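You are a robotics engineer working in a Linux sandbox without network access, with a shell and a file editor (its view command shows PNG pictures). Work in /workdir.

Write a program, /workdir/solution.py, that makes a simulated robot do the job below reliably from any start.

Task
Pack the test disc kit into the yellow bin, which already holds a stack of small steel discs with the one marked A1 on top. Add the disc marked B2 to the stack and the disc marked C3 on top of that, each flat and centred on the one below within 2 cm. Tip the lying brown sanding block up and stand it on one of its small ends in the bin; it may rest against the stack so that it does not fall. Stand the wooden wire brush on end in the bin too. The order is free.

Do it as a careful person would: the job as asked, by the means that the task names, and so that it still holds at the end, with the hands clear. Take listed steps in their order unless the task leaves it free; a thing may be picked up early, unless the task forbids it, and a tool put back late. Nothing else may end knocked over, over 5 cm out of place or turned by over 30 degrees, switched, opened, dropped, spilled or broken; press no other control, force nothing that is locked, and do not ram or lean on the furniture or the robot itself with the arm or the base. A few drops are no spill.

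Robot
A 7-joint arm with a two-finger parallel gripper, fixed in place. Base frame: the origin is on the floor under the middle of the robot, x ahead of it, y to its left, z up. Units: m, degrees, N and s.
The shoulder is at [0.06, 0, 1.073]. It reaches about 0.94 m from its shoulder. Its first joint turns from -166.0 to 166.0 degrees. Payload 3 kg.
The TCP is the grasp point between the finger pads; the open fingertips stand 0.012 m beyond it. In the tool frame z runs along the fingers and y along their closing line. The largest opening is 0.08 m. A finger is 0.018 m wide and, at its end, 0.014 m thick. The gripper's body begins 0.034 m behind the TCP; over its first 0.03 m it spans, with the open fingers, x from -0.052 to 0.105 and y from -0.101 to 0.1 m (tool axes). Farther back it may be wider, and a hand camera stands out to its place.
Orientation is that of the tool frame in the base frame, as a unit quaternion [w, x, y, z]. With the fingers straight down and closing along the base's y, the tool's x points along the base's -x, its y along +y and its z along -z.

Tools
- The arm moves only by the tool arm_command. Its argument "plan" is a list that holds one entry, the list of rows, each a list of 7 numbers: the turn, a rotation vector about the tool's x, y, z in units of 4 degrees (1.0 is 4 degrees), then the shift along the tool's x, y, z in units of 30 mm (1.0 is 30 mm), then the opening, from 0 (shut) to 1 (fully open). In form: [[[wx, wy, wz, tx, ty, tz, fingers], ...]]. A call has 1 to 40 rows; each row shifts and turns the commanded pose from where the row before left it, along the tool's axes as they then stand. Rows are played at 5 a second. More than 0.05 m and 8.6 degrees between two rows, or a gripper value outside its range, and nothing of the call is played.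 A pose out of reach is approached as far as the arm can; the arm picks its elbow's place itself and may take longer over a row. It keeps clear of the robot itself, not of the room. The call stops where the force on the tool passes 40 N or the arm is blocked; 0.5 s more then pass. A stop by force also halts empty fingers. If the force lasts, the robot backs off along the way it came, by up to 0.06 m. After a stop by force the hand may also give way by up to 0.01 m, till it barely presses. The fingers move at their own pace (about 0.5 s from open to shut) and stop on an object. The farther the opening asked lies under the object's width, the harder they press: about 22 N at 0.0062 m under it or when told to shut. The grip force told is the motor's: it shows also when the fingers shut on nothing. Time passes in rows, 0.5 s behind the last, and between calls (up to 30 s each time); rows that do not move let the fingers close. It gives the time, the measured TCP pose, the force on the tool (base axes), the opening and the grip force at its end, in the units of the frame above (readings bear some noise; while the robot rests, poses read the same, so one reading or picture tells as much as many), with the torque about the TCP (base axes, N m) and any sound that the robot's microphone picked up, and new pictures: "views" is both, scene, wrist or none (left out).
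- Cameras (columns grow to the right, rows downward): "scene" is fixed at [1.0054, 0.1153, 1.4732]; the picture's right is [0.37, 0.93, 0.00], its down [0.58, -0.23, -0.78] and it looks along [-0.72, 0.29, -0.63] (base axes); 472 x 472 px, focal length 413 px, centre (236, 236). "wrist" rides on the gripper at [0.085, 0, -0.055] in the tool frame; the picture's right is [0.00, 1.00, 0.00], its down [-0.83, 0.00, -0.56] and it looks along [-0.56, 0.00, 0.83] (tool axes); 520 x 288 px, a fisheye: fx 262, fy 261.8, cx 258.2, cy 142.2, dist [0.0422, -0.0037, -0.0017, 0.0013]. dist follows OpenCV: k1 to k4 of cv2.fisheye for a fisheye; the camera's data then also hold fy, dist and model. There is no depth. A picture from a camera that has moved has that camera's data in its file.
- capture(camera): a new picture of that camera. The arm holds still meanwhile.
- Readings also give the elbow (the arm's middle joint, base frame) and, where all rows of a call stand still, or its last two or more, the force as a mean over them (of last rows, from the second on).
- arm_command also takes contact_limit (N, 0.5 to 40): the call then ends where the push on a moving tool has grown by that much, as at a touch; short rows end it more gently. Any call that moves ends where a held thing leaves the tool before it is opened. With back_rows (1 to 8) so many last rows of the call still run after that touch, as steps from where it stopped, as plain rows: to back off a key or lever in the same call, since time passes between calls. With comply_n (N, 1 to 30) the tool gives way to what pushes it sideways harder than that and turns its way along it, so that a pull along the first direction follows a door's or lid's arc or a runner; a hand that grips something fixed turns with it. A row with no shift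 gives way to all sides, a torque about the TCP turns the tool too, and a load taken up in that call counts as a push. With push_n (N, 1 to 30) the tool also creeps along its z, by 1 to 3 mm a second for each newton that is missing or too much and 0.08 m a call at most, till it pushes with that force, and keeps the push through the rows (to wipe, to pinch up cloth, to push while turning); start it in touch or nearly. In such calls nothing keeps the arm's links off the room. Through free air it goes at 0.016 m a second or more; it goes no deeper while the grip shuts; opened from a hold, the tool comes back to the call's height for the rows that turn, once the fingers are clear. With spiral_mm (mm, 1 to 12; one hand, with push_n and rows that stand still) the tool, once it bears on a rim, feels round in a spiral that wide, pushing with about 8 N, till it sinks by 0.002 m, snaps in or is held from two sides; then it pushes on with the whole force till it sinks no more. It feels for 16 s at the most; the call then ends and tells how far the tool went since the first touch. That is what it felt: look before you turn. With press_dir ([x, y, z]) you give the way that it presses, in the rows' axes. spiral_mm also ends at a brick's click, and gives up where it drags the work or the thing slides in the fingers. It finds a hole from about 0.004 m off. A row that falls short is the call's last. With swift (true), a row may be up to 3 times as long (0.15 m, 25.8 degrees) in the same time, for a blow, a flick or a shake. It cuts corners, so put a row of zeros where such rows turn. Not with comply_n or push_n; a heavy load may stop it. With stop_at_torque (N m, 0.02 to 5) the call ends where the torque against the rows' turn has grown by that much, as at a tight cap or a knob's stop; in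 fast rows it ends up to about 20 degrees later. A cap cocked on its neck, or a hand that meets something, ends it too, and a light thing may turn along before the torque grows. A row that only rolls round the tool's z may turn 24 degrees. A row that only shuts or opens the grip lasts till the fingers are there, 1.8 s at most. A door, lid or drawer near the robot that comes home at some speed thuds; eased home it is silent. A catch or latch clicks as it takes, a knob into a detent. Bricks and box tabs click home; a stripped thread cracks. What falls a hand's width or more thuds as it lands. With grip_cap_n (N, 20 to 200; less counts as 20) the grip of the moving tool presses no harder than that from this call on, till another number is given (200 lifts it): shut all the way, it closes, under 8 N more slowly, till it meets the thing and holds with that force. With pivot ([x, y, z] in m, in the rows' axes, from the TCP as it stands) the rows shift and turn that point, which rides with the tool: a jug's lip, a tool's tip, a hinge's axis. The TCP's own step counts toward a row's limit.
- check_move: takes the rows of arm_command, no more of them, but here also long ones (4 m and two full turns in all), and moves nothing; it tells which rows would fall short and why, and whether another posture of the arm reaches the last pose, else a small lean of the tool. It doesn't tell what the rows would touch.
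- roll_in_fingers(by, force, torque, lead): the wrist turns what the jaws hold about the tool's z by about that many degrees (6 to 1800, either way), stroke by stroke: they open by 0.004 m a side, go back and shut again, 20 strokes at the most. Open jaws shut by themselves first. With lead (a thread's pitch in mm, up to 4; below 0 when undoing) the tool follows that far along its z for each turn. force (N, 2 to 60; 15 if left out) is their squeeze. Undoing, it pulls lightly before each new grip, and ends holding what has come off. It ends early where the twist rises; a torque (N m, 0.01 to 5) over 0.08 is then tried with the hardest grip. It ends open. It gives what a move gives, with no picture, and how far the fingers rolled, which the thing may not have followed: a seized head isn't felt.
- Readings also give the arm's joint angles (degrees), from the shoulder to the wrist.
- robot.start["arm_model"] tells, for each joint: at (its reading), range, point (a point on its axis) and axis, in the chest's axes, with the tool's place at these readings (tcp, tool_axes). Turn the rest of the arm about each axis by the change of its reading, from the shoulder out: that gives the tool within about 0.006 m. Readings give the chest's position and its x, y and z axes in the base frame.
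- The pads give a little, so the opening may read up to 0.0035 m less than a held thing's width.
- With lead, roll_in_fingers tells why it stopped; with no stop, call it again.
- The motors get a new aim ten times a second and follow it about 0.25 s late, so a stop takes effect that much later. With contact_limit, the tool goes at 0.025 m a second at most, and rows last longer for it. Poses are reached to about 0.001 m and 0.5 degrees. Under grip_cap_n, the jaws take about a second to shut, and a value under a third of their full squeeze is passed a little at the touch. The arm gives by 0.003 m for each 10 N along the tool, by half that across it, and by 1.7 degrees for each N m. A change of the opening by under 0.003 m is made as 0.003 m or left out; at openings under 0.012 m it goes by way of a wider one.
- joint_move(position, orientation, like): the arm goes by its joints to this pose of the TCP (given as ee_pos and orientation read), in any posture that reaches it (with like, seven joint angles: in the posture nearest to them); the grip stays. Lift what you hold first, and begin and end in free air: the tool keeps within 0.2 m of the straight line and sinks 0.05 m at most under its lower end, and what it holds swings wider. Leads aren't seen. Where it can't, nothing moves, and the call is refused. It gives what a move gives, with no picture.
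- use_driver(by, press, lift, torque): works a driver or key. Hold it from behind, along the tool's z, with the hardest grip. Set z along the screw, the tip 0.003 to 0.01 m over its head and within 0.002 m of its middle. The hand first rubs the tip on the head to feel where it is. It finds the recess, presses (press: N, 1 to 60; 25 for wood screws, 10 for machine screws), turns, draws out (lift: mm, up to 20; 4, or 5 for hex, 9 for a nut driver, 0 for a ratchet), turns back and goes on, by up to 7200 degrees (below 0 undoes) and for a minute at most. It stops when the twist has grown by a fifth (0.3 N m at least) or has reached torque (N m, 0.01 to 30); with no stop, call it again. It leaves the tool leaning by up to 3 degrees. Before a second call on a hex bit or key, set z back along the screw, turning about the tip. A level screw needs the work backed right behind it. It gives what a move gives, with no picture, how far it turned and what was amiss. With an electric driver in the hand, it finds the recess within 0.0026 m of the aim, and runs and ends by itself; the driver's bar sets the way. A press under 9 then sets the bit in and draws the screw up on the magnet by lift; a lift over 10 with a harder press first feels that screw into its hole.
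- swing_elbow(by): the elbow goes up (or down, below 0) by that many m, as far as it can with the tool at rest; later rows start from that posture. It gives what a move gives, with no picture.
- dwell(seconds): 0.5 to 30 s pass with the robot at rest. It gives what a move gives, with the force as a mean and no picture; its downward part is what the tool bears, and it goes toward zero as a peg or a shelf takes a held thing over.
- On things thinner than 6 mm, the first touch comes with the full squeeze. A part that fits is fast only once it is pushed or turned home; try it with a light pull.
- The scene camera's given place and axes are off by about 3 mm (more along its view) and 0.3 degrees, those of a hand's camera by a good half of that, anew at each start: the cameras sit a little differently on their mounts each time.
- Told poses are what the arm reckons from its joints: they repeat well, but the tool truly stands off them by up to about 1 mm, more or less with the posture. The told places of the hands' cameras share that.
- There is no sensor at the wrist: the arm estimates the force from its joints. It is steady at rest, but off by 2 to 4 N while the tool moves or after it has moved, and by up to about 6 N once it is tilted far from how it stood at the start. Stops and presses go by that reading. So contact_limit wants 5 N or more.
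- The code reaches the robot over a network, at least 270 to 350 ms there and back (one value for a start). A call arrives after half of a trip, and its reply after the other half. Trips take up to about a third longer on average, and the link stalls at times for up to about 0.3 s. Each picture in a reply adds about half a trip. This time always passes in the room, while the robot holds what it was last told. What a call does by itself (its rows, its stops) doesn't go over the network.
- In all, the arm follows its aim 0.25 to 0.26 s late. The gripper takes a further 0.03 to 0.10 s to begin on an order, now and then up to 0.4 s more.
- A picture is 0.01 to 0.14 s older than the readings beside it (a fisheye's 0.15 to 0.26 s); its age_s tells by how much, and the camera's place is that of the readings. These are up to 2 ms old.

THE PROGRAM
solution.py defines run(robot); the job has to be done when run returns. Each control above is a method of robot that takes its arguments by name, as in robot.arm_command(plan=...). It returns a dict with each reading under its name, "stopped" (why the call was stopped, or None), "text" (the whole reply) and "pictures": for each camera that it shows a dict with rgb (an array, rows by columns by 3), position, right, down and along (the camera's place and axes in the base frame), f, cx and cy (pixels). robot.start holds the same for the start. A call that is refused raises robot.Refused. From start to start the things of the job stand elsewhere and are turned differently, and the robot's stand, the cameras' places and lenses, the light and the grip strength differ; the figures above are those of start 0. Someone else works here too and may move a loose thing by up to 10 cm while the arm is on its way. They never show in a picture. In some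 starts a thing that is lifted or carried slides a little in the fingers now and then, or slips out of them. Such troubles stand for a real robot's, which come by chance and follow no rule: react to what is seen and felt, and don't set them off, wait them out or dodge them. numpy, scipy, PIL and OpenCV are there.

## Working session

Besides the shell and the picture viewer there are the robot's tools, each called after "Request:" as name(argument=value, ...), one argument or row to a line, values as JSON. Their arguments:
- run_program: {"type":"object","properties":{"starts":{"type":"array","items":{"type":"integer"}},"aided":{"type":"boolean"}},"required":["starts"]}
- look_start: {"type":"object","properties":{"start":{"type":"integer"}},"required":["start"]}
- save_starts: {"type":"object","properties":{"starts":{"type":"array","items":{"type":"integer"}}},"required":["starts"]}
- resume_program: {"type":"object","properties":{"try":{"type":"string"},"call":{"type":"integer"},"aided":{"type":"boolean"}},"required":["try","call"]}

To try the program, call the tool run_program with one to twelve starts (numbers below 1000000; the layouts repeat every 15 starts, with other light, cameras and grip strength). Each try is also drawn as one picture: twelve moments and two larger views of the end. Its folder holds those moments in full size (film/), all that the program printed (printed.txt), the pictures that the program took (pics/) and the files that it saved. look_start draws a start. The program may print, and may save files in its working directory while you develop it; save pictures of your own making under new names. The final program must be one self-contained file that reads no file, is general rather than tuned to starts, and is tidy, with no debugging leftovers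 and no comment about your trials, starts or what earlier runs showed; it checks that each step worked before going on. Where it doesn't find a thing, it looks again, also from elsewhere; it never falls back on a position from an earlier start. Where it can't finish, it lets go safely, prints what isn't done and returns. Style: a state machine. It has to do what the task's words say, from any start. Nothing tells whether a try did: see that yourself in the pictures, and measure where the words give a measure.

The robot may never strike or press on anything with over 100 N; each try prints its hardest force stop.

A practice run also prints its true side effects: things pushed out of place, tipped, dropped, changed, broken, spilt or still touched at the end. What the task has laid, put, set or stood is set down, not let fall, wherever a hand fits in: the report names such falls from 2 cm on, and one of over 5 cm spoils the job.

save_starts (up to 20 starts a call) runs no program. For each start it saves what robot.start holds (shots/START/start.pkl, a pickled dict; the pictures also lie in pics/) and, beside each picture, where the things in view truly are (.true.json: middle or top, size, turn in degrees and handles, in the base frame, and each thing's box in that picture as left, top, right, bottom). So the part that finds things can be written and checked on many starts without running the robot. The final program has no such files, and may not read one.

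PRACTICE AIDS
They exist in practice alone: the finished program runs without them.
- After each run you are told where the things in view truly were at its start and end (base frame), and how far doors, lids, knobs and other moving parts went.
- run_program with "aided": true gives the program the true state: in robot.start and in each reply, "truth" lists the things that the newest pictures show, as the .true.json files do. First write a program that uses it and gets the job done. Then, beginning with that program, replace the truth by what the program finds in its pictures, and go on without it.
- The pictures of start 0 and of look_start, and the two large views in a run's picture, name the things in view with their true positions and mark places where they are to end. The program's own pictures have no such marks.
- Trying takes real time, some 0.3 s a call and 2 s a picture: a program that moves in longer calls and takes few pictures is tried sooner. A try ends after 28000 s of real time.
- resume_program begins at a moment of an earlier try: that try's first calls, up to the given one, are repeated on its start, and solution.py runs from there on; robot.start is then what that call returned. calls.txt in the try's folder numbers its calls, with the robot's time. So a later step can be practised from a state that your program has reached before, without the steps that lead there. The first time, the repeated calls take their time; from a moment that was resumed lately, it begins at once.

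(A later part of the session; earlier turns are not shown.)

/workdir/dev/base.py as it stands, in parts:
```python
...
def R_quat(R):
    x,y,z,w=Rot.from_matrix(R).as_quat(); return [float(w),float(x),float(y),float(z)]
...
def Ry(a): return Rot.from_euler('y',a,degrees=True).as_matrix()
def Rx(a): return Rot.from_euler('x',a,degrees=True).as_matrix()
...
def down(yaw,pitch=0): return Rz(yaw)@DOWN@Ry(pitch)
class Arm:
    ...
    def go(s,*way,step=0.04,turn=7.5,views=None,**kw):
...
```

Request:
run_program(
  starts=[1],
  aided=true,
)

```text
start 1: the program ran to its end; ended at 44 s after 21 calls; force stops 0; side effects: none; picture: runs/002_start1/film.png
truly, at the start (base frame, m): steel test disc middle [0.553, 0.393, 0.81], turned -88.0 degrees; steel test disc middle [0.246, 0.505, 0.874], turned -30.0 degrees; steel test disc middle [0.42, 0.593, 0.81], turned -101.0 degrees; sanding block middle [0.427, 0.273, 0.815], turned 175.0 degrees; parts bin middle [0.307, 0.47, 0.862], turned 60.0 degrees; wire brush middle [0.643, 0.569, 0.82], turned 143.0 degrees; steel test disc middle [0.246, 0.505, 0.854], turned -30.0 degrees; steel test disc middle [0.247, 0.505, 0.834], turned -30.0 degrees; steel test disc middle [0.247, 0.505, 0.814], turned -30.0 degrees
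truly, at the end (base frame, m): steel test disc middle [0.553, 0.393, 0.81], turned -88.0 degrees; steel test disc middle [0.246, 0.505, 0.874], turned -30.0 degrees; steel test disc middle [0.42, 0.593, 0.81], turned -101.0 degrees; sanding block middle [0.427, 0.273, 0.815], turned 175.0 degrees; parts bin middle [0.307, 0.47, 0.862], turned 60.0 degrees; wire brush middle [0.643, 0.569, 0.82], turned 143.0 degrees; lid middle [0.742, 0.7, 0.904], turned -37.0 degrees; stainless steel powder jar middle [0.742, 0.7, 0.854], turned -37.0 degrees; lid middle [0.657, 0.785, 0.904], turned -57.0 degrees; sponge middle [0.799, 0.559, 0.816]; tool steel powder jar middle [0.657, 0.785, 0.854], turned -57.0 degrees; guide pin middle [0.848, 0.422, 0.849], turned -45.0 degrees; kitchen scale tare button middle [0.36, 0.707, 0.819], slid to -0.0 (shut 0.0, open 0.002); steel sample cup middle [0.954, 0.517, 0.83], turned -45.0 degrees; spare mould block middle [0.855, 0.319, 0.825], turned -45.0 degrees; kitchen scale middle [0.382, 0.806, 0.809], turned -45.0 degrees
truly, parts that move: kitchen scale tare button slides from 0 (shut) to 2 (open) mm: -0 at the start, -0 to -0 on the way, -0 at the end
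0, 'foot_top_z': [0.8, 0.84], 'handles': [[0.703, 0.523, 0.833]]}, {'name': 'steel test disc', 'centre': [0.246, 0.505, 0.854], 'size': [0.068, 0.068, 0.02], 'yaw': -30.0, 'tilt': 0, 'foot_top_z': [0.844, 0.864]}, {'name': 'steel test disc', 'centre': [0.247, 0.505, 0.834], 'size': [0.068, 0.068, 0.02], 'yaw': -30.0, 'tilt': 0, 'foot_top_z': [0.824, 0.844]}, {'name': 'steel test disc', 'centre': [0.247, 0.505, 0.814], 'size': [0.068, 0.068, 0.02], 'yaw': -30.0, 'tilt': 0, 'foot_top_z': [0.804, 0.824]}, {'name': 'kitchen scale tare button', 'centre': [0.36, 0.707, 0.819], 'handles': [[0.36, 0.707, 0.821]], 'moves': 'slides', 'axis': [0.0, 0.0, -1.0], 'now': -0.0, 'shut_open': [0.0, 0.002]}], 'pictures': {}}
go err mm [-0.5  0.   1.4] deg 0.23 J [39.4, 21.7, -22.2, 78.9, 8.3, 80.9, -52.5] F [0.6, 0.6, 0.9] t 6.2
go err mm [-0.4  0.  -0.5] deg 0.39 J [42.8, 22.0, -26.4, 79.6, 9.7, 80.3, -8.3] F [0.2, 0.3, 1.0] t 8.3
go err mm [0.  0.6 0.7] deg 0.22 J [48.5, 23.8, -34.3, 78.7, 13.3, 81.5, 34.4] F [0.8, 0.4, 0.1] t 10.5
go err mm [ 0.  -0.3  0.5] deg 0.15 J [52.1, 24.8, -39.3, 78.8, 15.5, 81.8, 78.4] F [0.8, -1.5, 1.0] t 12.8
go err mm [ 0.4 -0.1 -0.5] deg 0.17 J [61.3, 29.9, -53.7, 77.9, 23.9, 84.1, 118.9] F [0.9, -1.4, 0.0] t 15.1
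go err mm [-0.4 -0.7 -0.1] deg 0.71 J [67.5, 6.9, -37.2, 114.8, 4.4, 59.8, 27.8] F [2.0, 0.0, 0.3] t 19.0
go err mm [1.6 0.3 0.7] deg 0.51 J [65.7, 24.8, -29.9, 107.0, 15.5, 52.2, -1.1] F [1.3, -1.8, 0.1] t 20.6
go err mm [-1.1 -0.9 -0.1] deg 0.23 J [64.6, 31.3, -27.9, 108.9, 20.5, 44.8, -4.7] F [0.2, 0.3, 0.1] t 22.1
go err mm [ 0.2  0.9 -0.9] deg 0.52 J [78.8, 35.3, -24.8, 89.4, 16.2, 59.4, 19.7] F [2.1, -0.4, 0.1] t 24.4
go err mm [-0.3  0.3  0.9] deg 0.26 J [77.1, 40.2, -22.1, 91.8, 18.3, 51.5, 18.3] F [-0.1, -0.5, 0.3] t 25.7
go err mm [-0.5 -0.3 -1.2] deg 0.12 J [78.5, 29.2, -25.3, 83.9, 12.9, 69.8, 21.6] F [2.1, 0.0, 0.0] t 27.7
go err mm [-0.3  0.   0.1] deg 0.58 J [95.0, -2.2, -32.4, 124.1, -1.8, 57.4, 93.5] F [0.6, 0.3, -0.7] t 30.3
go err mm [ 0.  -0.2 -0.1] deg 0.31 J [93.3, 4.5, -31.3, 128.2, 3.3, 48.3, 90.1] F [1.1, -1.6, -0.3] t 31.7
go err mm [ 0.7 -0.4  0.1] deg 0.3 J [87.4, 0.6, -25.3, 125.8, 0.3, 53.9, 1.7] F [0.7, -1.1, 0.6] t 35.5
go err mm [-0.3  0.2  0. ] deg 0.23 J [83.2, 0.4, -21.0, 125.9, 0.4, 53.7, -88.0] F [1.1, -1.5, 1.5] t 39.0
go err mm [-22.   -7.1   1.5] deg 6.23 J [52.1, 67.3, -28.7, 24.4, 26.3, 91.0, -18.5] F [0.8, 0.6, 0.6] t 43.1
taken dict_keys(['stopped', 'text', 'taken', 'truth', 'pictures'])
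```

```bash
cd /workdir; ls -R runs | head -80; cut -c1-900 runs/002_start1/printed.txt | sed -n 1,25p; cat runs/002_start1/calls.txt | cut -c1-200
```

```text
runs:
002_start1

runs/002_start1:
calls.txt
film
film.png
pics
printed.txt
solution.py

runs/002_start1/film:
00_0s.png
01_2s.png
02_8s.png
03_10s.png
04_13s.png
05_15s.png
06_26s.png
07_30s.png
08_32s.png
09_36s.png
10_43s.png
11_44s.png

runs/002_start1/pics:
000_scene.json
000_scene.png
000_wrist.json
000_wrist.png
001_scene.json
001_scene.png
001_wrist.json
001_wrist.png
005_scene.json
005_scene.png
006_scene.json
006_scene.png
007_scene.json
007_scene.png
008_scene.json
008_scene.png
009_scene.json
009_scene.png
011_wrist.json
011_wrist.png
013_wrist.json
013_wrist.png
014_wrist.json
014_wrist.png
015_wrist.json
015_wrist.png
018_scene.json
018_scene.png
018_wrist.json
018_wrist.png
019_scene.json
019_scene.png
019_wrist.json
019_wrist.png
020_scene.json
020_scene.png
020_wrist.json
020_wrist.png
021_scene.json
021_scene.png
021_wrist.json
021_wrist.png
022_scene.json
022_scene.png
022_wrist.json
022_wrist.png
023_wrist.json
023_wrist.png
['stopped', 'text', 'clock', 'ee_pos', 'orientation', 'force', 'moment', 'gripper_width', 'grasp_force', 'joint angles', 'elbow', 'chest position', 'chest axes', 'truth', 'pictures', 'arm_model']
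[{'name': 'steel test disc', 'centre': [0.553, 0.393, 0.81], 'size': [0.068, 0.068, 0.02], 'yaw': -88.0, 'tilt': 0, 'foot_top_z': [0.8, 0.82]}, {'name': 'steel test disc', 'centre': [0.246, 0.505, 0.874], 'size': [0.068, 0.068, 0.02], 'yaw': -30.0, 'tilt': 0, 'foot_top_z': [0.864, 0.884]}, {'name': 'steel test disc', 'centre': [0.42, 0.593, 0.81], 'size': [0.068, 0.068, 0.02], 'yaw': -101.0, 'tilt': 0, 'foot_top_z': [0.8, 0.82]}, {'name': 'sanding block', 'centre': [0.427, 0.273, 0.815], 'size': [0.11, 0.062, 0.03], 'yaw': 175.0, 'tilt': 0, 'foot_top_z': [0.8, 0.83]}, {'name': 'parts bin', 'centre': [0.307, 0.47, 0.862], 'size': [0.15, 0.235, 0.125], 'yaw': 60.0, 'tilt': 0, 'foot_top_z': [0.8, 0.925], 'handles': [[0.407, 0.414, 0.865]]}, {'name': 'wire brush', 'centre': [0.643, 0.569, 0.82], 'size': [0.266, 0.03, 0.04], 'yaw': 143.0, 'tilt': 0, 'foot_top_z': [0.8, 0.84], 'handles': [[0.7
go err mm [ 0.3 -0.6 -0.6] deg 0.23 J [63.0, -7.6, -1.1, 123.0, 0.0, 64.7, 31.8] F [0.6, 0.5, 0.0] t 2.1
clock: 2.1
ee_pos: [0.3003, 0.4494, 1.0994]
orientation: [-0.002, -0.259, 0.966, 0.0]
force: [0.6, 0.5, 0.0]
moment: [-0.23, 0.09, -0.02]
gripper_width: 0.0799
grasp_force: 0.0
joint angles: [63.0, -7.6, -1.1, 123.0, 0.0, 64.7, 31.8]
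elbow: [0.0799, 0.035, 1.397]
joints allow a turn about the tool's z of: [80.0, -240.0]
chest position: [0.0001, 0.0001, 1.0732]
chest axes: [[1.0, 0.0, 0.0], [0.0, 1.0, 0.0], [0.0, 0.0, 1.0]]
dict_keys(['stopped', 'text', 'clock', 'ee_pos', 'orientation', 'force', 'moment', 'gripper_width', 'grasp_force', 'joint angles', 'elbow', "joints allow a turn about the tool's z of", 'chest position', 'chest axes', 'truth', 'pictures'])
{'stopped': None, 'text': 'every row is in reach', 'every row is in reach': '', 'truth': [{'name': 'steel test disc', 'centre': [0.553, 0.393, 0.81], 'size': [0.068, 0.068, 0.02], 'yaw': -88.0, 'tilt': 0, 'foot_top_z': [0.8, 0.82]}, {'name': 'steel test disc', 'centre': [0.246, 0.505, 0.874], 'size': [0.068, 0.068, 0.02], 'yaw': -30.0, 'tilt': 0, 'foot_top_z': [0.864, 0.884]}, {'name': 'steel test disc', 'centre': [0.42, 0.593, 0.81], 'size': [0.068, 0.068, 0.02], 'yaw': -101.0, 'tilt': 0, 'foot_top_z': [0.8, 0.82]}, {'name': 'sanding block', 'centre': [0.427, 0.273, 0.815], 'size': [0.11, 0.062, 0.03], 'yaw': 175.0, 'tilt': 0, 'foot_top_z': [0.8, 0.83]}, {'name': 'parts bin', 'centre': [0.307, 0.47, 0.862], 'size': [0.15, 0.235, 0.125], 'yaw': 60.0, 'tilt': 0, 'foot_top_z': [0.8, 0.925], 'handles': [[0.407, 0.414, 0.865]]}, {'name': 'wire brush', 'centre': [0.643, 0.569, 0.82], 'size': 
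{'stopped': None, 'text': "would fall short: row 16, 17, 18, 19, 20, 21, 22, 23 (row 16: the arm would meet the robot's body; short by 0.0 m and 7.0 degrees; another posture of the arm reaches the last pose)", 'would fall short': "row 16, 17, 18, 19, 20, 21, 22, 23 (row 16: the arm would meet the robot's body; short by 0.0 m and 7.0 degrees; another posture of the arm reaches the last pose)", 'truth': [{'name': 'steel test disc', 'centre': [0.553, 0.393, 0.81], 'size': [0.068, 0.068, 0.02], 'yaw': -88.0, 'tilt': 0, 'foot_top_z': [0.8, 0.82]}, {'name': 'steel test disc', 'centre': [0.246, 0.505, 0.874], 'size': [0.068, 0.068, 0.02], 'yaw': -30.0, 'tilt': 0, 'foot_top_z': [0.864, 0.884]}, {'name': 'steel test disc', 'centre': [0.42, 0.593, 0.81], 'size': [0.068, 0.068, 0.02], 'yaw': -101.0, 'tilt': 0, 'foot_top_z': [0.8, 0.82]}, {'name': 'sanding block', 'centre': [0.427, 0.273, 0.815], 's
{'stopped': None, 'text': 'would fall short: row 10, 11, 12, 13, 14, 15, 16, 17, 18 (row 10: the arm is stretched; short by 0.006 m and 0.0 degrees; no clear posture reaches the last pose from here)', 'would fall short': 'row 10, 11, 12, 13, 14, 15, 16, 17, 18 (row 10: the arm is stretched; short by 0.006 m and 0.0 degrees; no clear posture reaches the last pose from here)', 'truth': [{'name': 'steel test disc', 'centre': [0.553, 0.393, 0.81], 'size': [0.068, 0.068, 0.02], 'yaw': -88.0, 'tilt': 0, 'foot_top_z': [0.8, 0.82]}, {'name': 'steel test disc', 'centre': [0.246, 0.505, 0.874], 'size': [0.068, 0.068, 0.02], 'yaw': -30.0, 'tilt': 0, 'foot_top_z': [0.864, 0.884]}, {'name': 'steel test disc', 'centre': [0.42, 0.593, 0.81], 'size': [0.068, 0.068, 0.02], 'yaw': -101.0, 'tilt': 0, 'foot_top_z': [0.8, 0.82]}, {'name': 'sanding block', 'centre': [0.427, 0.273, 0.815], 'size': [0.11, 0.062
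go err mm [-0.5  0.   1.4] deg 0.23 J [39.4, 21.7, -22.2, 78.9, 8.3, 80.9, -52.5] F [0.6, 0.6, 0.9] t 6.2
go err mm [-0.4  0.  -0.5] deg 0.39 J [42.8, 22.0, -26.4, 79.6, 9.7, 80.3, -8.3] F [0.2, 0.3, 1.0] t 8.3
go err mm [0.  0.6 0.7] deg 0.22 J [48.5, 23.8, -34.3, 78.7, 13.3, 81.5, 34.4] F [0.8, 0.4, 0.1] t 10.5
go err mm [ 0.  -0.3  0.5] deg 0.15 J [52.1, 24.8, -39.3, 78.8, 15.5, 81.8, 78.4] F [0.8, -1.5, 1.0] t 12.8
go err mm [ 0.4 -0.1 -0.5] deg 0.17 J [61.3, 29.9, -53.7, 77.9, 23.9, 84.1, 118.9] F [0.9, -1.4, 0.0] t 15.1
go err mm [-0.4 -0.7 -0.1] deg 0.71 J [67.5, 6.9, -37.2, 114.8, 4.4, 59.8, 27.8] F [2.0, 0.0, 0.3] t 19.0
1 2.1 s arm_command
2 2.6 s check_move
3 2.9 s check_move
4 3.2 s check_move
5 6.2 s arm_command
6 8.3 s arm_command
7 10.5 s arm_command
8 12.8 s arm_command
9 15.1 s arm_command
10 19.0 s arm_command
11 20.6 s arm_command
12 22.1 s arm_command
13 24.4 s arm_command
14 25.7 s arm_command
15 27.7 s arm_command
16 30.3 s arm_command
17 31.7 s arm_command
18 35.5 s arm_command
19 39.0 s arm_command
20 43.1 s arm_command
21 43.7 s capture
```

View /workdir/runs/002_start1/film.png

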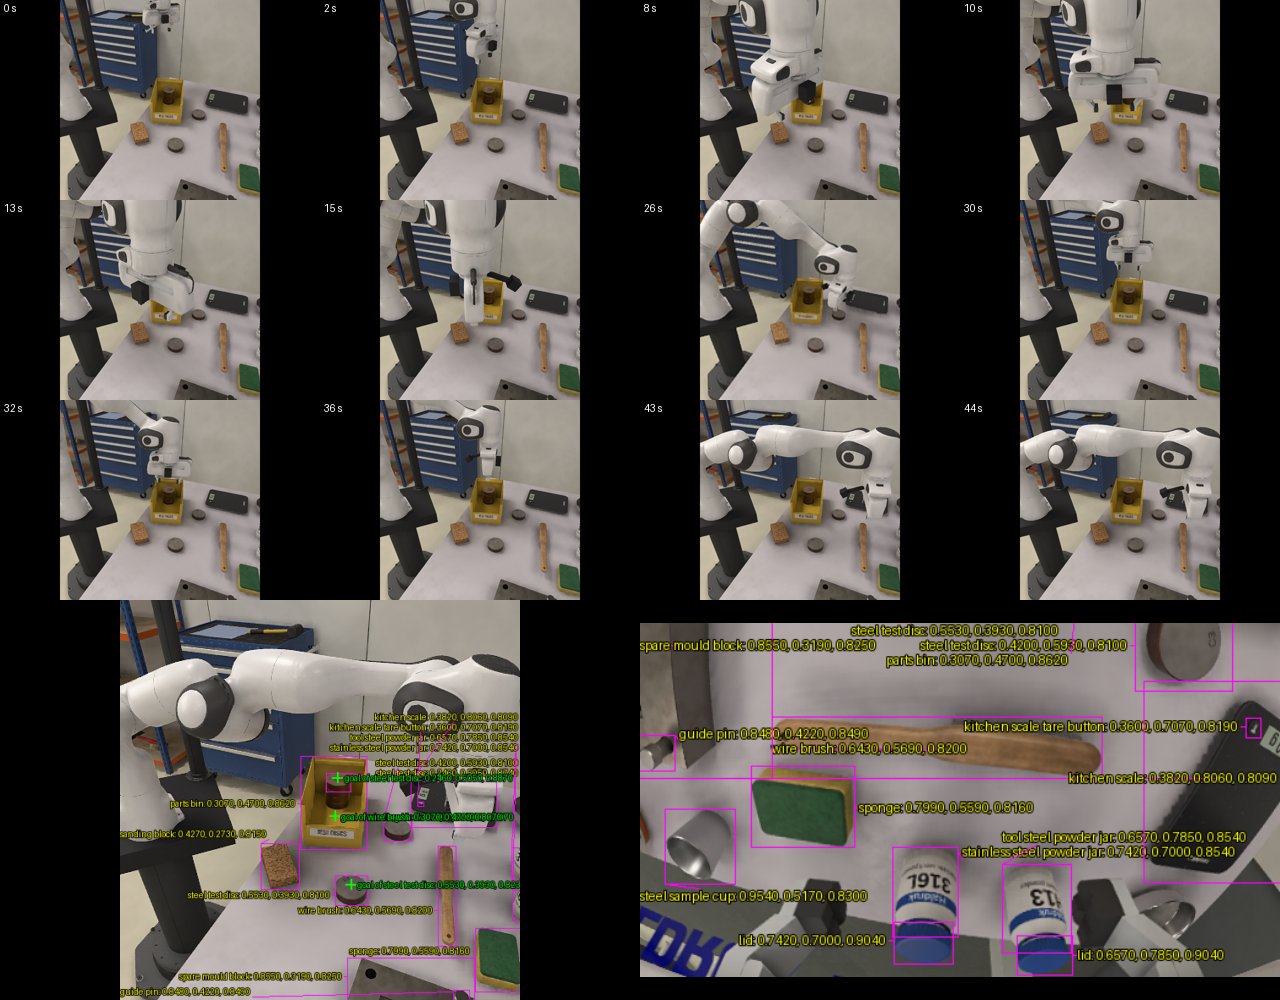

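```bash
cd /workdir; cat > dev/mont.py <<'E'
import sys,cv2,numpy as np
def mont(ims,cols,out,scale=1):
    ims=[cv2.resize(i,None,fx=scale,fy=scale,interpolation=cv2.INTER_CUBIC if scale>1 else cv2.INTER_AREA) for i in ims]
    h=max(i.shape[0] for i in ims);w=max(i.shape[1] for i in ims)
    ims=[cv2.copyMakeBorder(i,0,h-i.shape[0],0,w-i.shape[1],cv2.BORDER_CONSTANT) for i in ims]
    while len(ims)%cols: ims.append(np.zeros_like(ims[0]))
    cv2.imwrite(out,np.vstack([np.hstack(ims[i:i+cols]) for i in range(0,len(ims),cols)]))
if __name__=='__main__':
    mont([cv2.imread(f) for f in sys.argv[4:]],int(sys.argv[2]),sys.argv[1],float(sys.argv[3]))
E
cd runs/002_start1/pics; python3 - <<'E'
import sys; sys.path.insert(0,'/workdir/dev')
from mont import *
mont([cv2.imread(f'00{i}_scene.png')[60:330,120:390] for i in (5,7,8,9)],2,'/tmp/a.png',2.5)
mont([cv2.imread(f'0{i}_wrist.png') for i in (11,13,14,15,18,19,20,21)],2,'/tmp/b.png',1.4)
E
```

```text
(no output)
```

View /tmp/a.png

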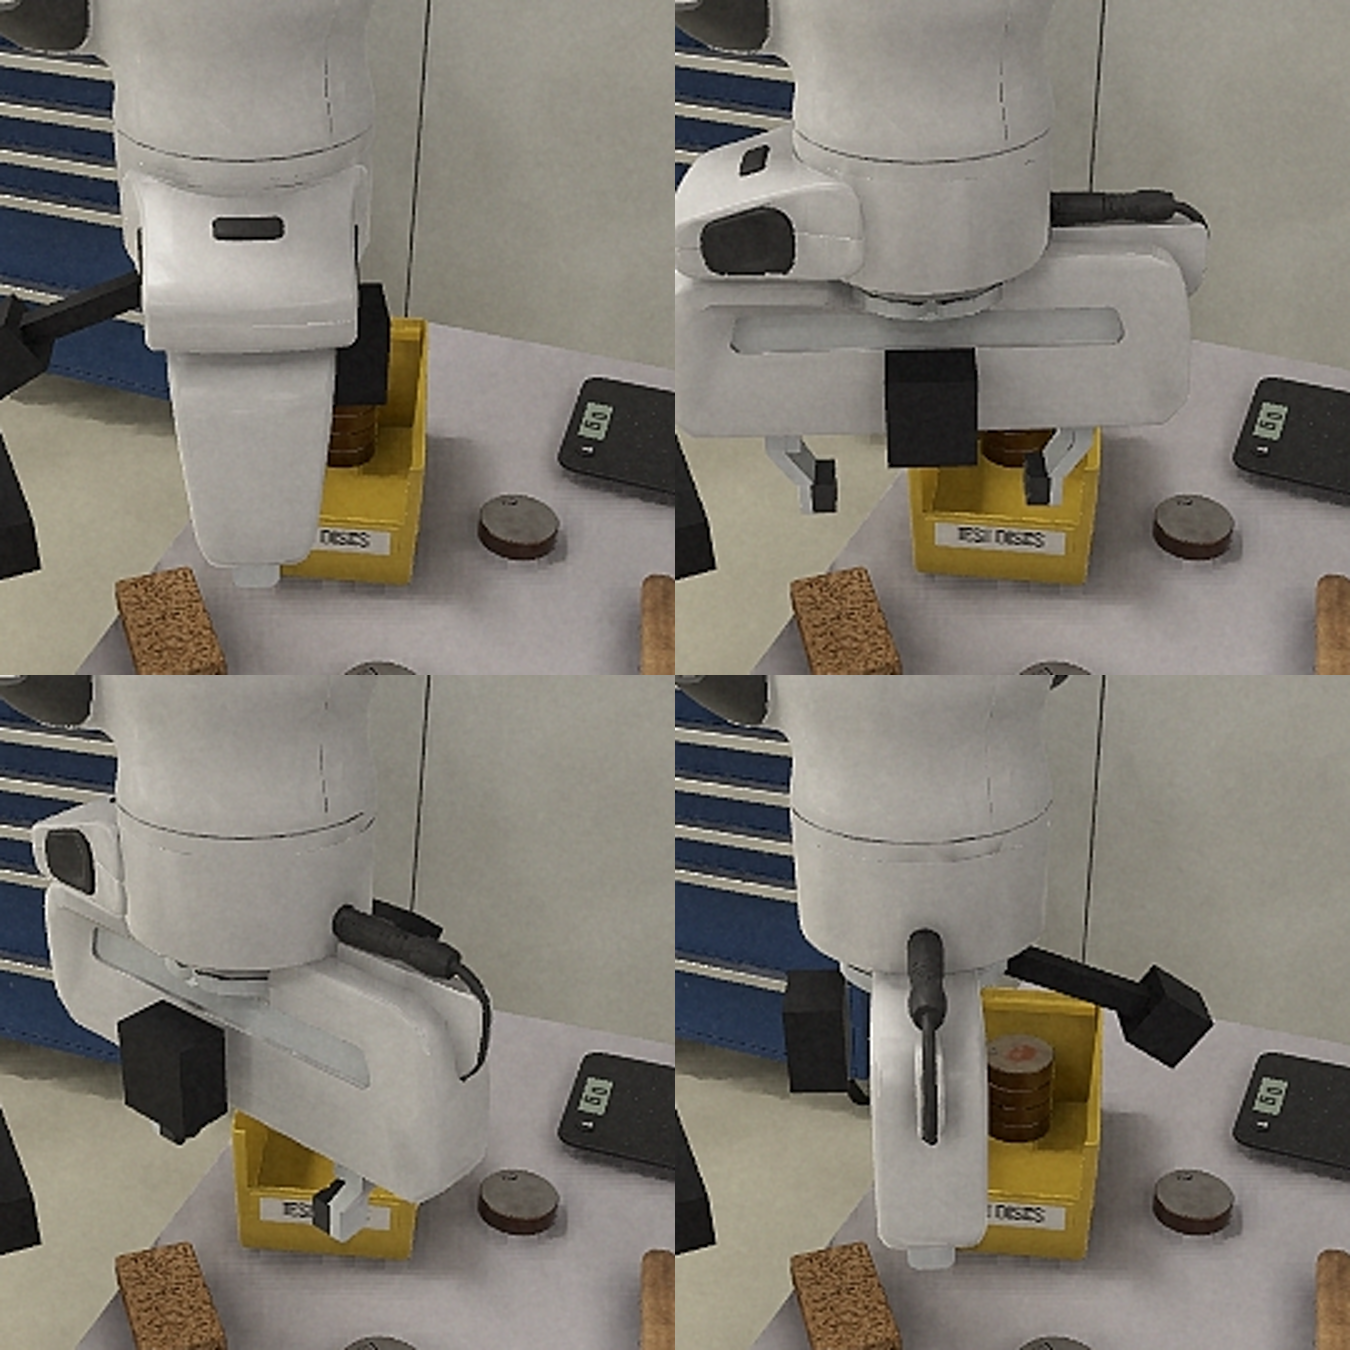

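View /tmp/b.png

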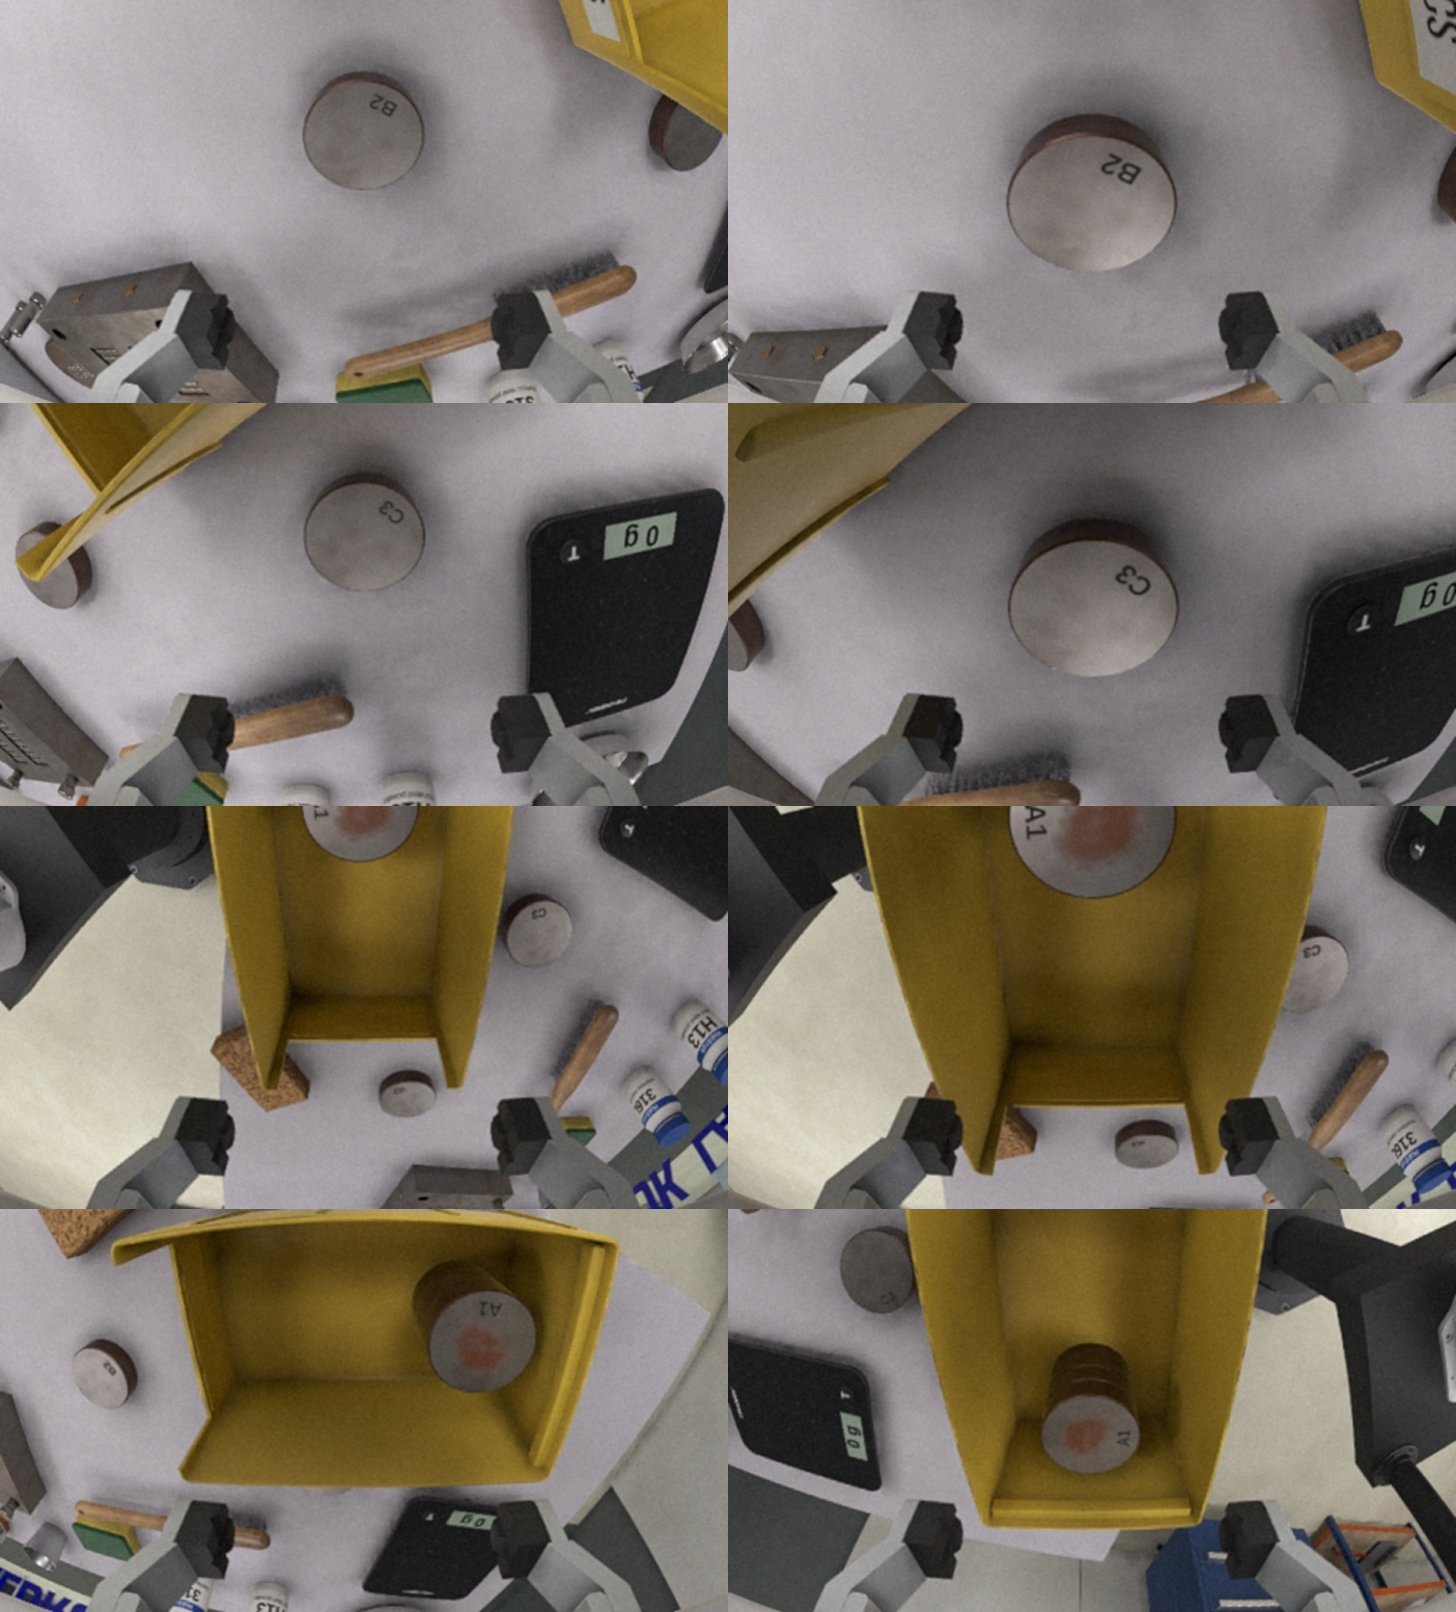

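```bash
cd /workdir; cat >> dev/base.py <<'E'
CAM_P=np.array([0.085,0,-0.055]); CAM_A=np.array([-0.56,0,0.83])/np.hypot(.56,.83)
def look_pose(target,dist,yaw,elev=90):
    """camera looks at target from dist, heading yaw, elev deg below horizontal"""
    R=down(yaw)
    best=None
    for s in (1,-1):
        Q=R@Ry(s*(34-(90-elev)))
        d=Q@CAM_A
        e=abs(-d[2]-np.sin(np.radians(elev)))+abs(d[:2]@[np.cos(np.radians(yaw)),np.sin(np.radians(yaw))]-np.cos(np.radians(elev)))
        if best is None or e<best[0]: best=(e,Q,d)
    _,Q,d=best
    return np.array(target)-dist*d-Q@CAM_P,Q
def find(T,name): return [t for t in T if t['name']==name]
E
cat dev/base.py > solution.py; cat >> solution.py <<'E'
def run(robot):
    a=Arm(robot)
    T=robot.start['truth']
    def look(t,d,yaw,el):
        a.go(look_pose(t,d,yaw,el),views=None); robot.capture(camera='wrist')
    br=find(T,'wire brush')[0]; c=br['centre']
    a.go(([0.3,0.45,1.1],down(30)))
    look(c,0.25,113,80)
    look(c,0.19,113,60)
    look(c,0.20,113,35)
    look(c,0.25,23,70)
    a.go(([0.45,0.35,1.05],down(0)))
    c=find(T,'sanding block')[0]['centre']
    look(c,0.2,0,80)
    look(c,0.17,0,50)
    look(c,0.17,60,50)
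    a.go(([0.3,0.45,1.1],down(30)))
    c=find(T,'parts bin')[0]['centre']
    look(c,0.32,90,80)
    look([c[0],c[1]+0.05,c[2]],0.25,90,60)
    look(c,0.32,180,85)
    a.go(([c[0],c[1],1.1],down(225)))
    look([c[0],c[1]-0.07,c[2]],0.25,270,70)
    look([c[0],c[1]-0.07,c[2]],0.22,270,55)
    a.go(([c[0],c[1],1.1],down(225)))
    a.go(([c[0],c[1],1.1],down(120)))
    a.go(([0.5,0.35,1.1],down(0)))
    # hand silhouettes for the scene camera
    cam=robot.start['pictures']['scene']
    p=cam['position']+0.5*cam['along']
    for R in (down(-22),down(-22)@Ry(-35),down(-22)@Ry(-70),down(68),down(68)@Rx(35),down(68)@Rx(-35)):
        a.go((p,R)); robot.capture(camera='scene'); print(a.p,R_quat(a.R))
E
```

```text
(no output)
```

Request:
run_program(
  starts=[0],
  aided=true,
)

```text
start 0: the program ran to its end; ended at 74 s after 43 calls; force stops 0; side effects: none; picture: runs/003_start0/film.png
truly, at the start (base frame, m): steel test disc middle [0.44, 0.745, 0.81], turned 133.0 degrees; steel test disc middle [0.109, 0.595, 0.874], turned 89.0 degrees; steel test disc middle [0.327, 0.554, 0.81], turned -151.0 degrees; sanding block middle [0.578, 0.247, 0.815], turned -180.0 degrees; parts bin middle [0.11, 0.665, 0.862], turned 179.0 degrees; wire brush middle [0.528, 0.513, 0.82], turned -157.0 degrees; steel test disc middle [0.109, 0.595, 0.854], turned 89.0 degrees; steel test disc middle [0.109, 0.595, 0.834], turned 89.0 degrees
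truly, at the end (base frame, m): steel test disc middle [0.44, 0.745, 0.81], turned 133.0 degrees; steel test disc middle [0.109, 0.595, 0.874], turned 89.0 degrees; steel test disc middle [0.327, 0.554, 0.81], turned -151.0 degrees; sanding block middle [0.578, 0.247, 0.815], turned -180.0 degrees; parts bin middle [0.11, 0.665, 0.862], turned 179.0 degrees; wire brush middle [0.528, 0.513, 0.82], turned -157.0 degrees; spare mould block middle [0.785, 0.389, 0.825], turned -45.0 degrees; guide pin middle [0.838, 0.223, 0.829], turned -45.0 degrees; guide pin middle [0.778, 0.492, 0.849], turned -45.0 degrees; guide pin middle [0.888, 0.382, 0.849], turned -45.0 degrees; guide pin middle [0.884, 0.191, 0.829], turned -45.0 degrees
truly, parts that move: kitchen scale tare button slides from 0 (shut) to 2 (open) mm: -0 at the start, -0 to -0 on the way, -0 at the end
err mm [ 0.   0.2 -0.3] deg 0.35 J [9.2, 15.0, 14.6, 129.2, -0.4, 31.4, -36.9] F [0.0, -0.7, -0.3] t 24.9
go err mm [0.8 0.4 0.9] deg 0.36 J [27.4, -9.0, 32.9, 122.7, 5.3, 65.1, 28.1] F [0.0, -0.3, -1.5] t 28.4
go err mm [-0.1 -0.6  0.6] deg 0.24 J [69.7, 51.3, 39.4, 41.8, -27.3, 117.4, 5.6] F [-0.2, -1.2, -0.9] t 31.9
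go err mm [ 0.3 -0.3  0.7] deg 0.42 J [51.0, 34.8, 45.1, 86.9, -25.2, 73.2, 9.8] F [-1.2, 1.0, 0.1] t 34.0
go err mm [ 0.6  0.  -0.1] deg 0.12 J [56.4, 30.3, 50.4, 86.4, -51.1, 85.5, -65.7] F [-1.9, 0.3, 0.3] t 38.0
go err mm [0.2 0.  0.2] deg 0.42 J [36.4, 37.3, 67.1, 85.3, -34.7, 79.8, -119.7] F [-0.5, -0.1, -2.5] t 41.0
go err mm [-0.9 -0.1 -0.4] deg 0.36 J [11.5, 37.7, 82.0, 116.9, -49.3, 51.7, -153.7] F [-0.7, -0.4, -1.7] t 43.3
go err mm [ 0.1 -0.1 -0.4] deg 0.52 J [28.9, 44.4, 70.6, 100.3, -44.3, 70.1, -157.6] F [-1.5, -0.2, -0.8] t 45.0
go err mm [ 0.5 -0.5  0.2] deg 0.31 J [37.2, 36.5, 65.7, 85.0, -33.3, 79.9, -120.9] F [-1.3, -1.3, -0.5] t 47.7
go err mm [0.4 0.  0.7] deg 0.28 J [47.1, 27.8, 48.9, 86.0, -21.3, 75.6, -21.9] F [0.3, -0.6, -1.0] t 51.6
go err mm [0.8 0.1 2. ] deg 0.38 J [13.0, 1.5, 25.8, 112.1, -1.0, 66.6, 39.3] F [-0.3, -0.4, -2.0] t 55.7
go err mm [-0.6  0.  -0.8] deg 0.27 J [8.2, 15.1, 18.4, 86.6, -4.5, 79.0, 48.8] F [0.7, -1.5, -1.3] t 57.7
[0.6441 0.2606 1.1582] [-0.0009997855689907113, 0.18995925810823514, 0.9817894287488785, 0.0019995711379814226]
go err mm [-0.2 -0.3  0.4] deg 0.16 J [13.0, 2.9, 16.7, 109.9, -37.1, 50.2, 71.7] F [-4.0, 0.5, -3.7] t 60.0
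[0.6445 0.2603 1.1594] [0.2959164154172997, 0.1829483243965062, 0.9357356919952451, -0.0579836219398763]
go err mm [ 0.7  0.9 -0.3] deg 0.29 J [16.0, 1.4, 17.6, 119.2, -88.7, 51.0, 113.6] F [-4.3, 1.7, -3.1] t 62.4
[0.6454 0.2614 1.1587] [0.5639075267477982, 0.1539747502112783, 0.8038681764277127, -0.10998196443662735]
go err mm [-1.1 -0.6  0.7] deg 0.43 J [13.0, 14.6, 12.6, 86.7, -2.8, 78.9, -42.5] F [0.3, -1.1, -1.0] t 66.7
[0.6436 0.2599 1.1597] [0.0009998425371996105, -0.5609116633689814, 0.8278696208012772, 0.002999527611598831]
go err mm [ 0.6 -0.1 -1. ] deg 0.46 J [18.3, 3.1, 11.3, 109.7, -36.9, 50.4, -18.4] F [-3.0, -0.4, -2.7] t 69.4
[0.6453 0.2604 1.158 ] [0.16495761134012857, -0.5318633286845358, 0.7917965344326173, -0.2509355178568017]
go err mm [-0.8  1.4  0.9] deg 0.17 J [8.6, 42.0, 15.4, 45.0, 15.3, 119.0, -41.1] F [3.1, -1.4, -2.5] t 73.5
[0.6439 0.2619 1.1599] [-0.16707135470594306, -0.5342281641495426, 0.7903375462137426, 0.24910639114838218]
```

```bash
cd /workdir; cat > dev/cam.py <<'E'
import numpy as np, cv2, json
class Cam:
    def __init__(s,d):
        s.d=d; s.rgb=d.get('rgb'); s.o=np.array(d['position'],float)
        M=np.array([d['right'],d['down'],d['along']],float); u,_,vt=np.linalg.svd(M); s.M=u@vt
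        s.f=np.array([d['f'],d.get('fy',d['f'])]); s.c=np.array([d['cx'],d['cy']]); s.k=d.get('dist') if d.get('model')=='fisheye' else None
    def proj(s,P):
        q=(np.asarray(P,float)-s.o)@s.M.T
        if s.k is None: return q[...,:2]/q[...,2:]*s.f+s.c
        r=np.hypot(q[...,0],q[...,1])+1e-12; t=np.arctan2(r,q[...,2]); t2=t*t; k=s.k
        td=t*(1+t2*(k[0]+t2*(k[1]+t2*(k[2]+t2*k[3]))))
        return q[...,:2]*(td/r)[...,None]*s.f+s.c
    def ray(s,uv):
        m=(np.asarray(uv,float)-s.c)/s.f
        if s.k is None: q=np.concatenate([m,np.ones_like(m[...,:1])],-1)
        else:
            td=np.hypot(m[...,0],m[...,1])+1e-12; t=td.copy(); k=s.k
            for _ in range(8):
                t2=t*t; t=td/(1+t2*(k[0]+t2*(k[1]+t2*(k[2]+t2*k[3]))))
            q=np.concatenate([m*(np.sin(t)/td)[...,None],np.cos(t)[...,None]],-1)
        q=q@s.M; return q/np.linalg.norm(q,axis=-1,keepdims=True)
    def plane(s,o,ex,ey,xr,yr,res):
        xs=np.arange(xr[0],xr[1],res); ys=np.arange(yr[1],yr[0],-res)
        P=np.array(o)+xs[None,:,None]*np.array(ex)+ys[:,None,None]*np.array(ey)
        uv=s.proj(P).astype(np.float32)
        return cv2.remap(s.rgb,uv[...,0],uv[...,1],cv2.INTER_CUBIC)
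def load(path):
    d=json.load(open(path+'.json')); d['rgb']=cv2.imread(path+'.png')[...,::-1].copy(); return Cam(d)
def grid(im,xr,yr,res,step=0.01):
    im=im.copy()
    for x in np.arange(np.ceil(xr[0]/step)*step,xr[1],step):
        u=int(round((x-xr[0])/res)); o=im.copy(); cv2.line(o,(u,0),(u,im.shape[0]),(0,255,255),1); im=cv2.addWeighted(o,.3,im,.7,0)
        if round(x/step)%2==0: cv2.putText(im,str(round(x*1000)),(u-10,10),0,.35,(255,0,0))
    for y in np.arange(np.ceil(yr[0]/step)*step,yr[1],step):
        v=int(round((yr[1]-y)/res)); o=im.copy(); cv2.line(o,(0,v),(im.shape[1],v),(0,255,255),1); im=cv2.addWeighted(o,.3,im,.7,0)
        cv2.putText(im,str(round(y*1000)),(0,v+4),0,.35,(255,0,0))
    return im
E
cd runs/003_start0/pics; ls *wrist.png | tr '\n' ' '; ls *scene.png | tr '\n' ' '; python3 /workdir/dev/mont.py /tmp/a.png 3 1.1 $(ls *wrist.png | tail -n +2)
```

```text
000_wrist.png 004_wrist.png 006_wrist.png 009_wrist.png 011_wrist.png 015_wrist.png 017_wrist.png 020_wrist.png 024_wrist.png 026_wrist.png 029_wrist.png 033_wrist.png 035_wrist.png 000_scene.png 042_scene.png 044_scene.png 046_scene.png 048_scene.png 050_scene.png 052_scene.png 
```

View /tmp/a.png

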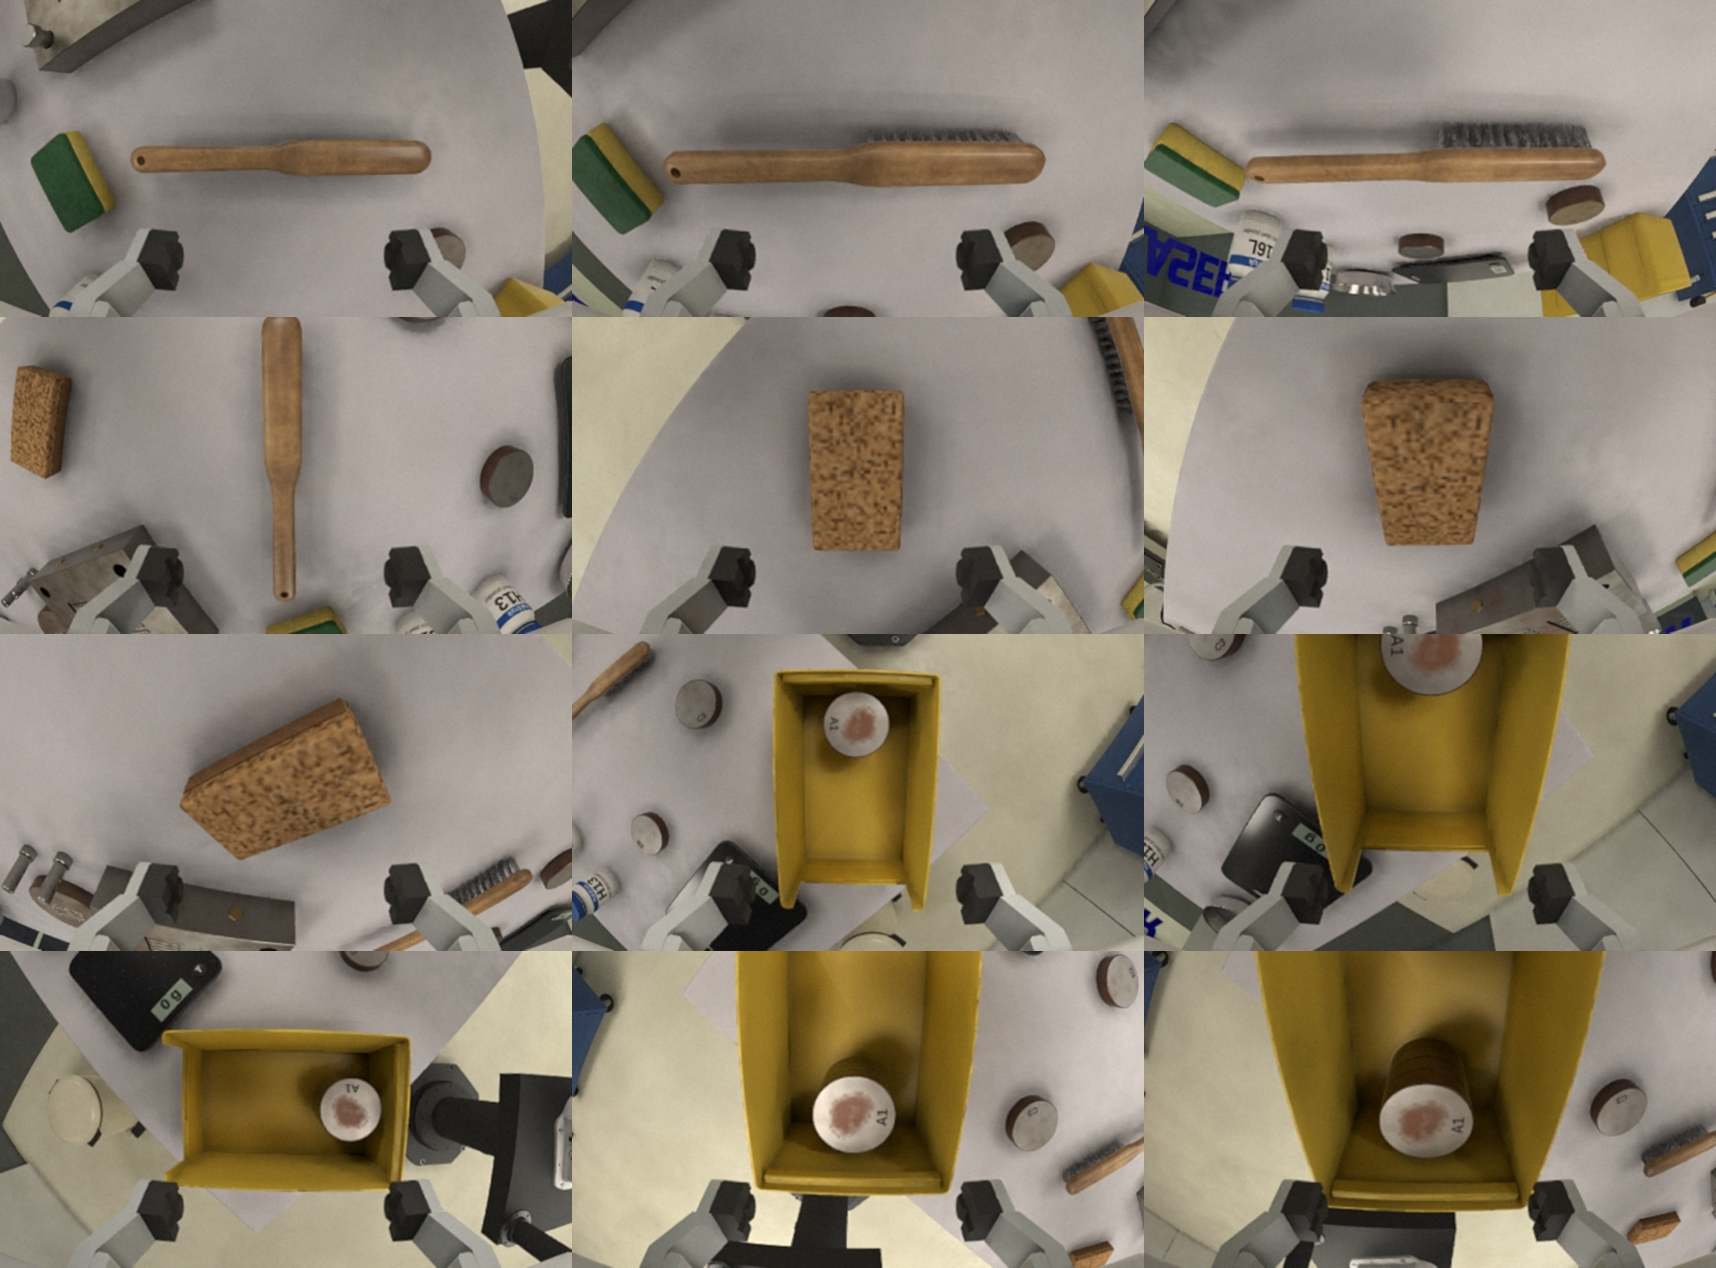

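```bash
cd /workdir/runs/003_start0/pics; python3 - <<'E'
import sys; sys.path.insert(0,'/workdir/dev')
from cam import *; from mont import mont
def ax(y): y=np.radians(y); return np.array([np.cos(y),np.sin(y),0]),np.array([-np.sin(y),np.cos(y),0])
Z=np.array([0,0,1.])
out=[]
ex,ey=ax(-157); xr=(-.15,.15); res=0.0004
c=load('004_wrist'); yr=(-.03,.03); out.append(grid(c.plane([.528,.513,.833],ex,ey,xr,yr,res),xr,yr,res))
c=load('009_wrist'); yr=(-0.01,.06); out.append(grid(c.plane([.528,.513,.8],ex,Z,xr,yr,res),xr,yr,res))
a=np.vstack(out)
ex,ey=ax(179); xr=(-.15,.15); yr=(-.09,.09)
b=[]
c=load('029_wrist'); b.append(grid(c.plane([.11,.665,.925],ey,-ex,xr,yr,res),xr,yr,res))
c=load('024_wrist'); b.append(grid(c.plane([.11,.665,.925],ey,-ex,xr,yr,res),xr,yr,res))
# back wall seen from inside
c=load('035_wrist'); xr=(-.09,.09); yr=(0.04,.14)
d=[grid(c.plane(np.array([.11,.665,.8])+ey*0.1145,ex,Z,xr,yr,res),xr,yr,res)]
xr=(-.045,.045); yr=(-.07,.07); ex,ey=ax(180)
c=load('015_wrist'); d.append(grid(c.plane([.578,.247,.825],ex,ey,(-.07,.07),(-.045,.045),res),(-.07,.07),(-.045,.045),res))
d[1]=cv2.copyMakeBorder(d[1],0,d[0].shape[0]-d[1].shape[0],0,0,0); d=np.hstack(d)[:,:750]
mont([x[...,::-1] for x in (a,d,b[0],b[1])],2,'/tmp/a.png')
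E
```

```text
(no output)
```

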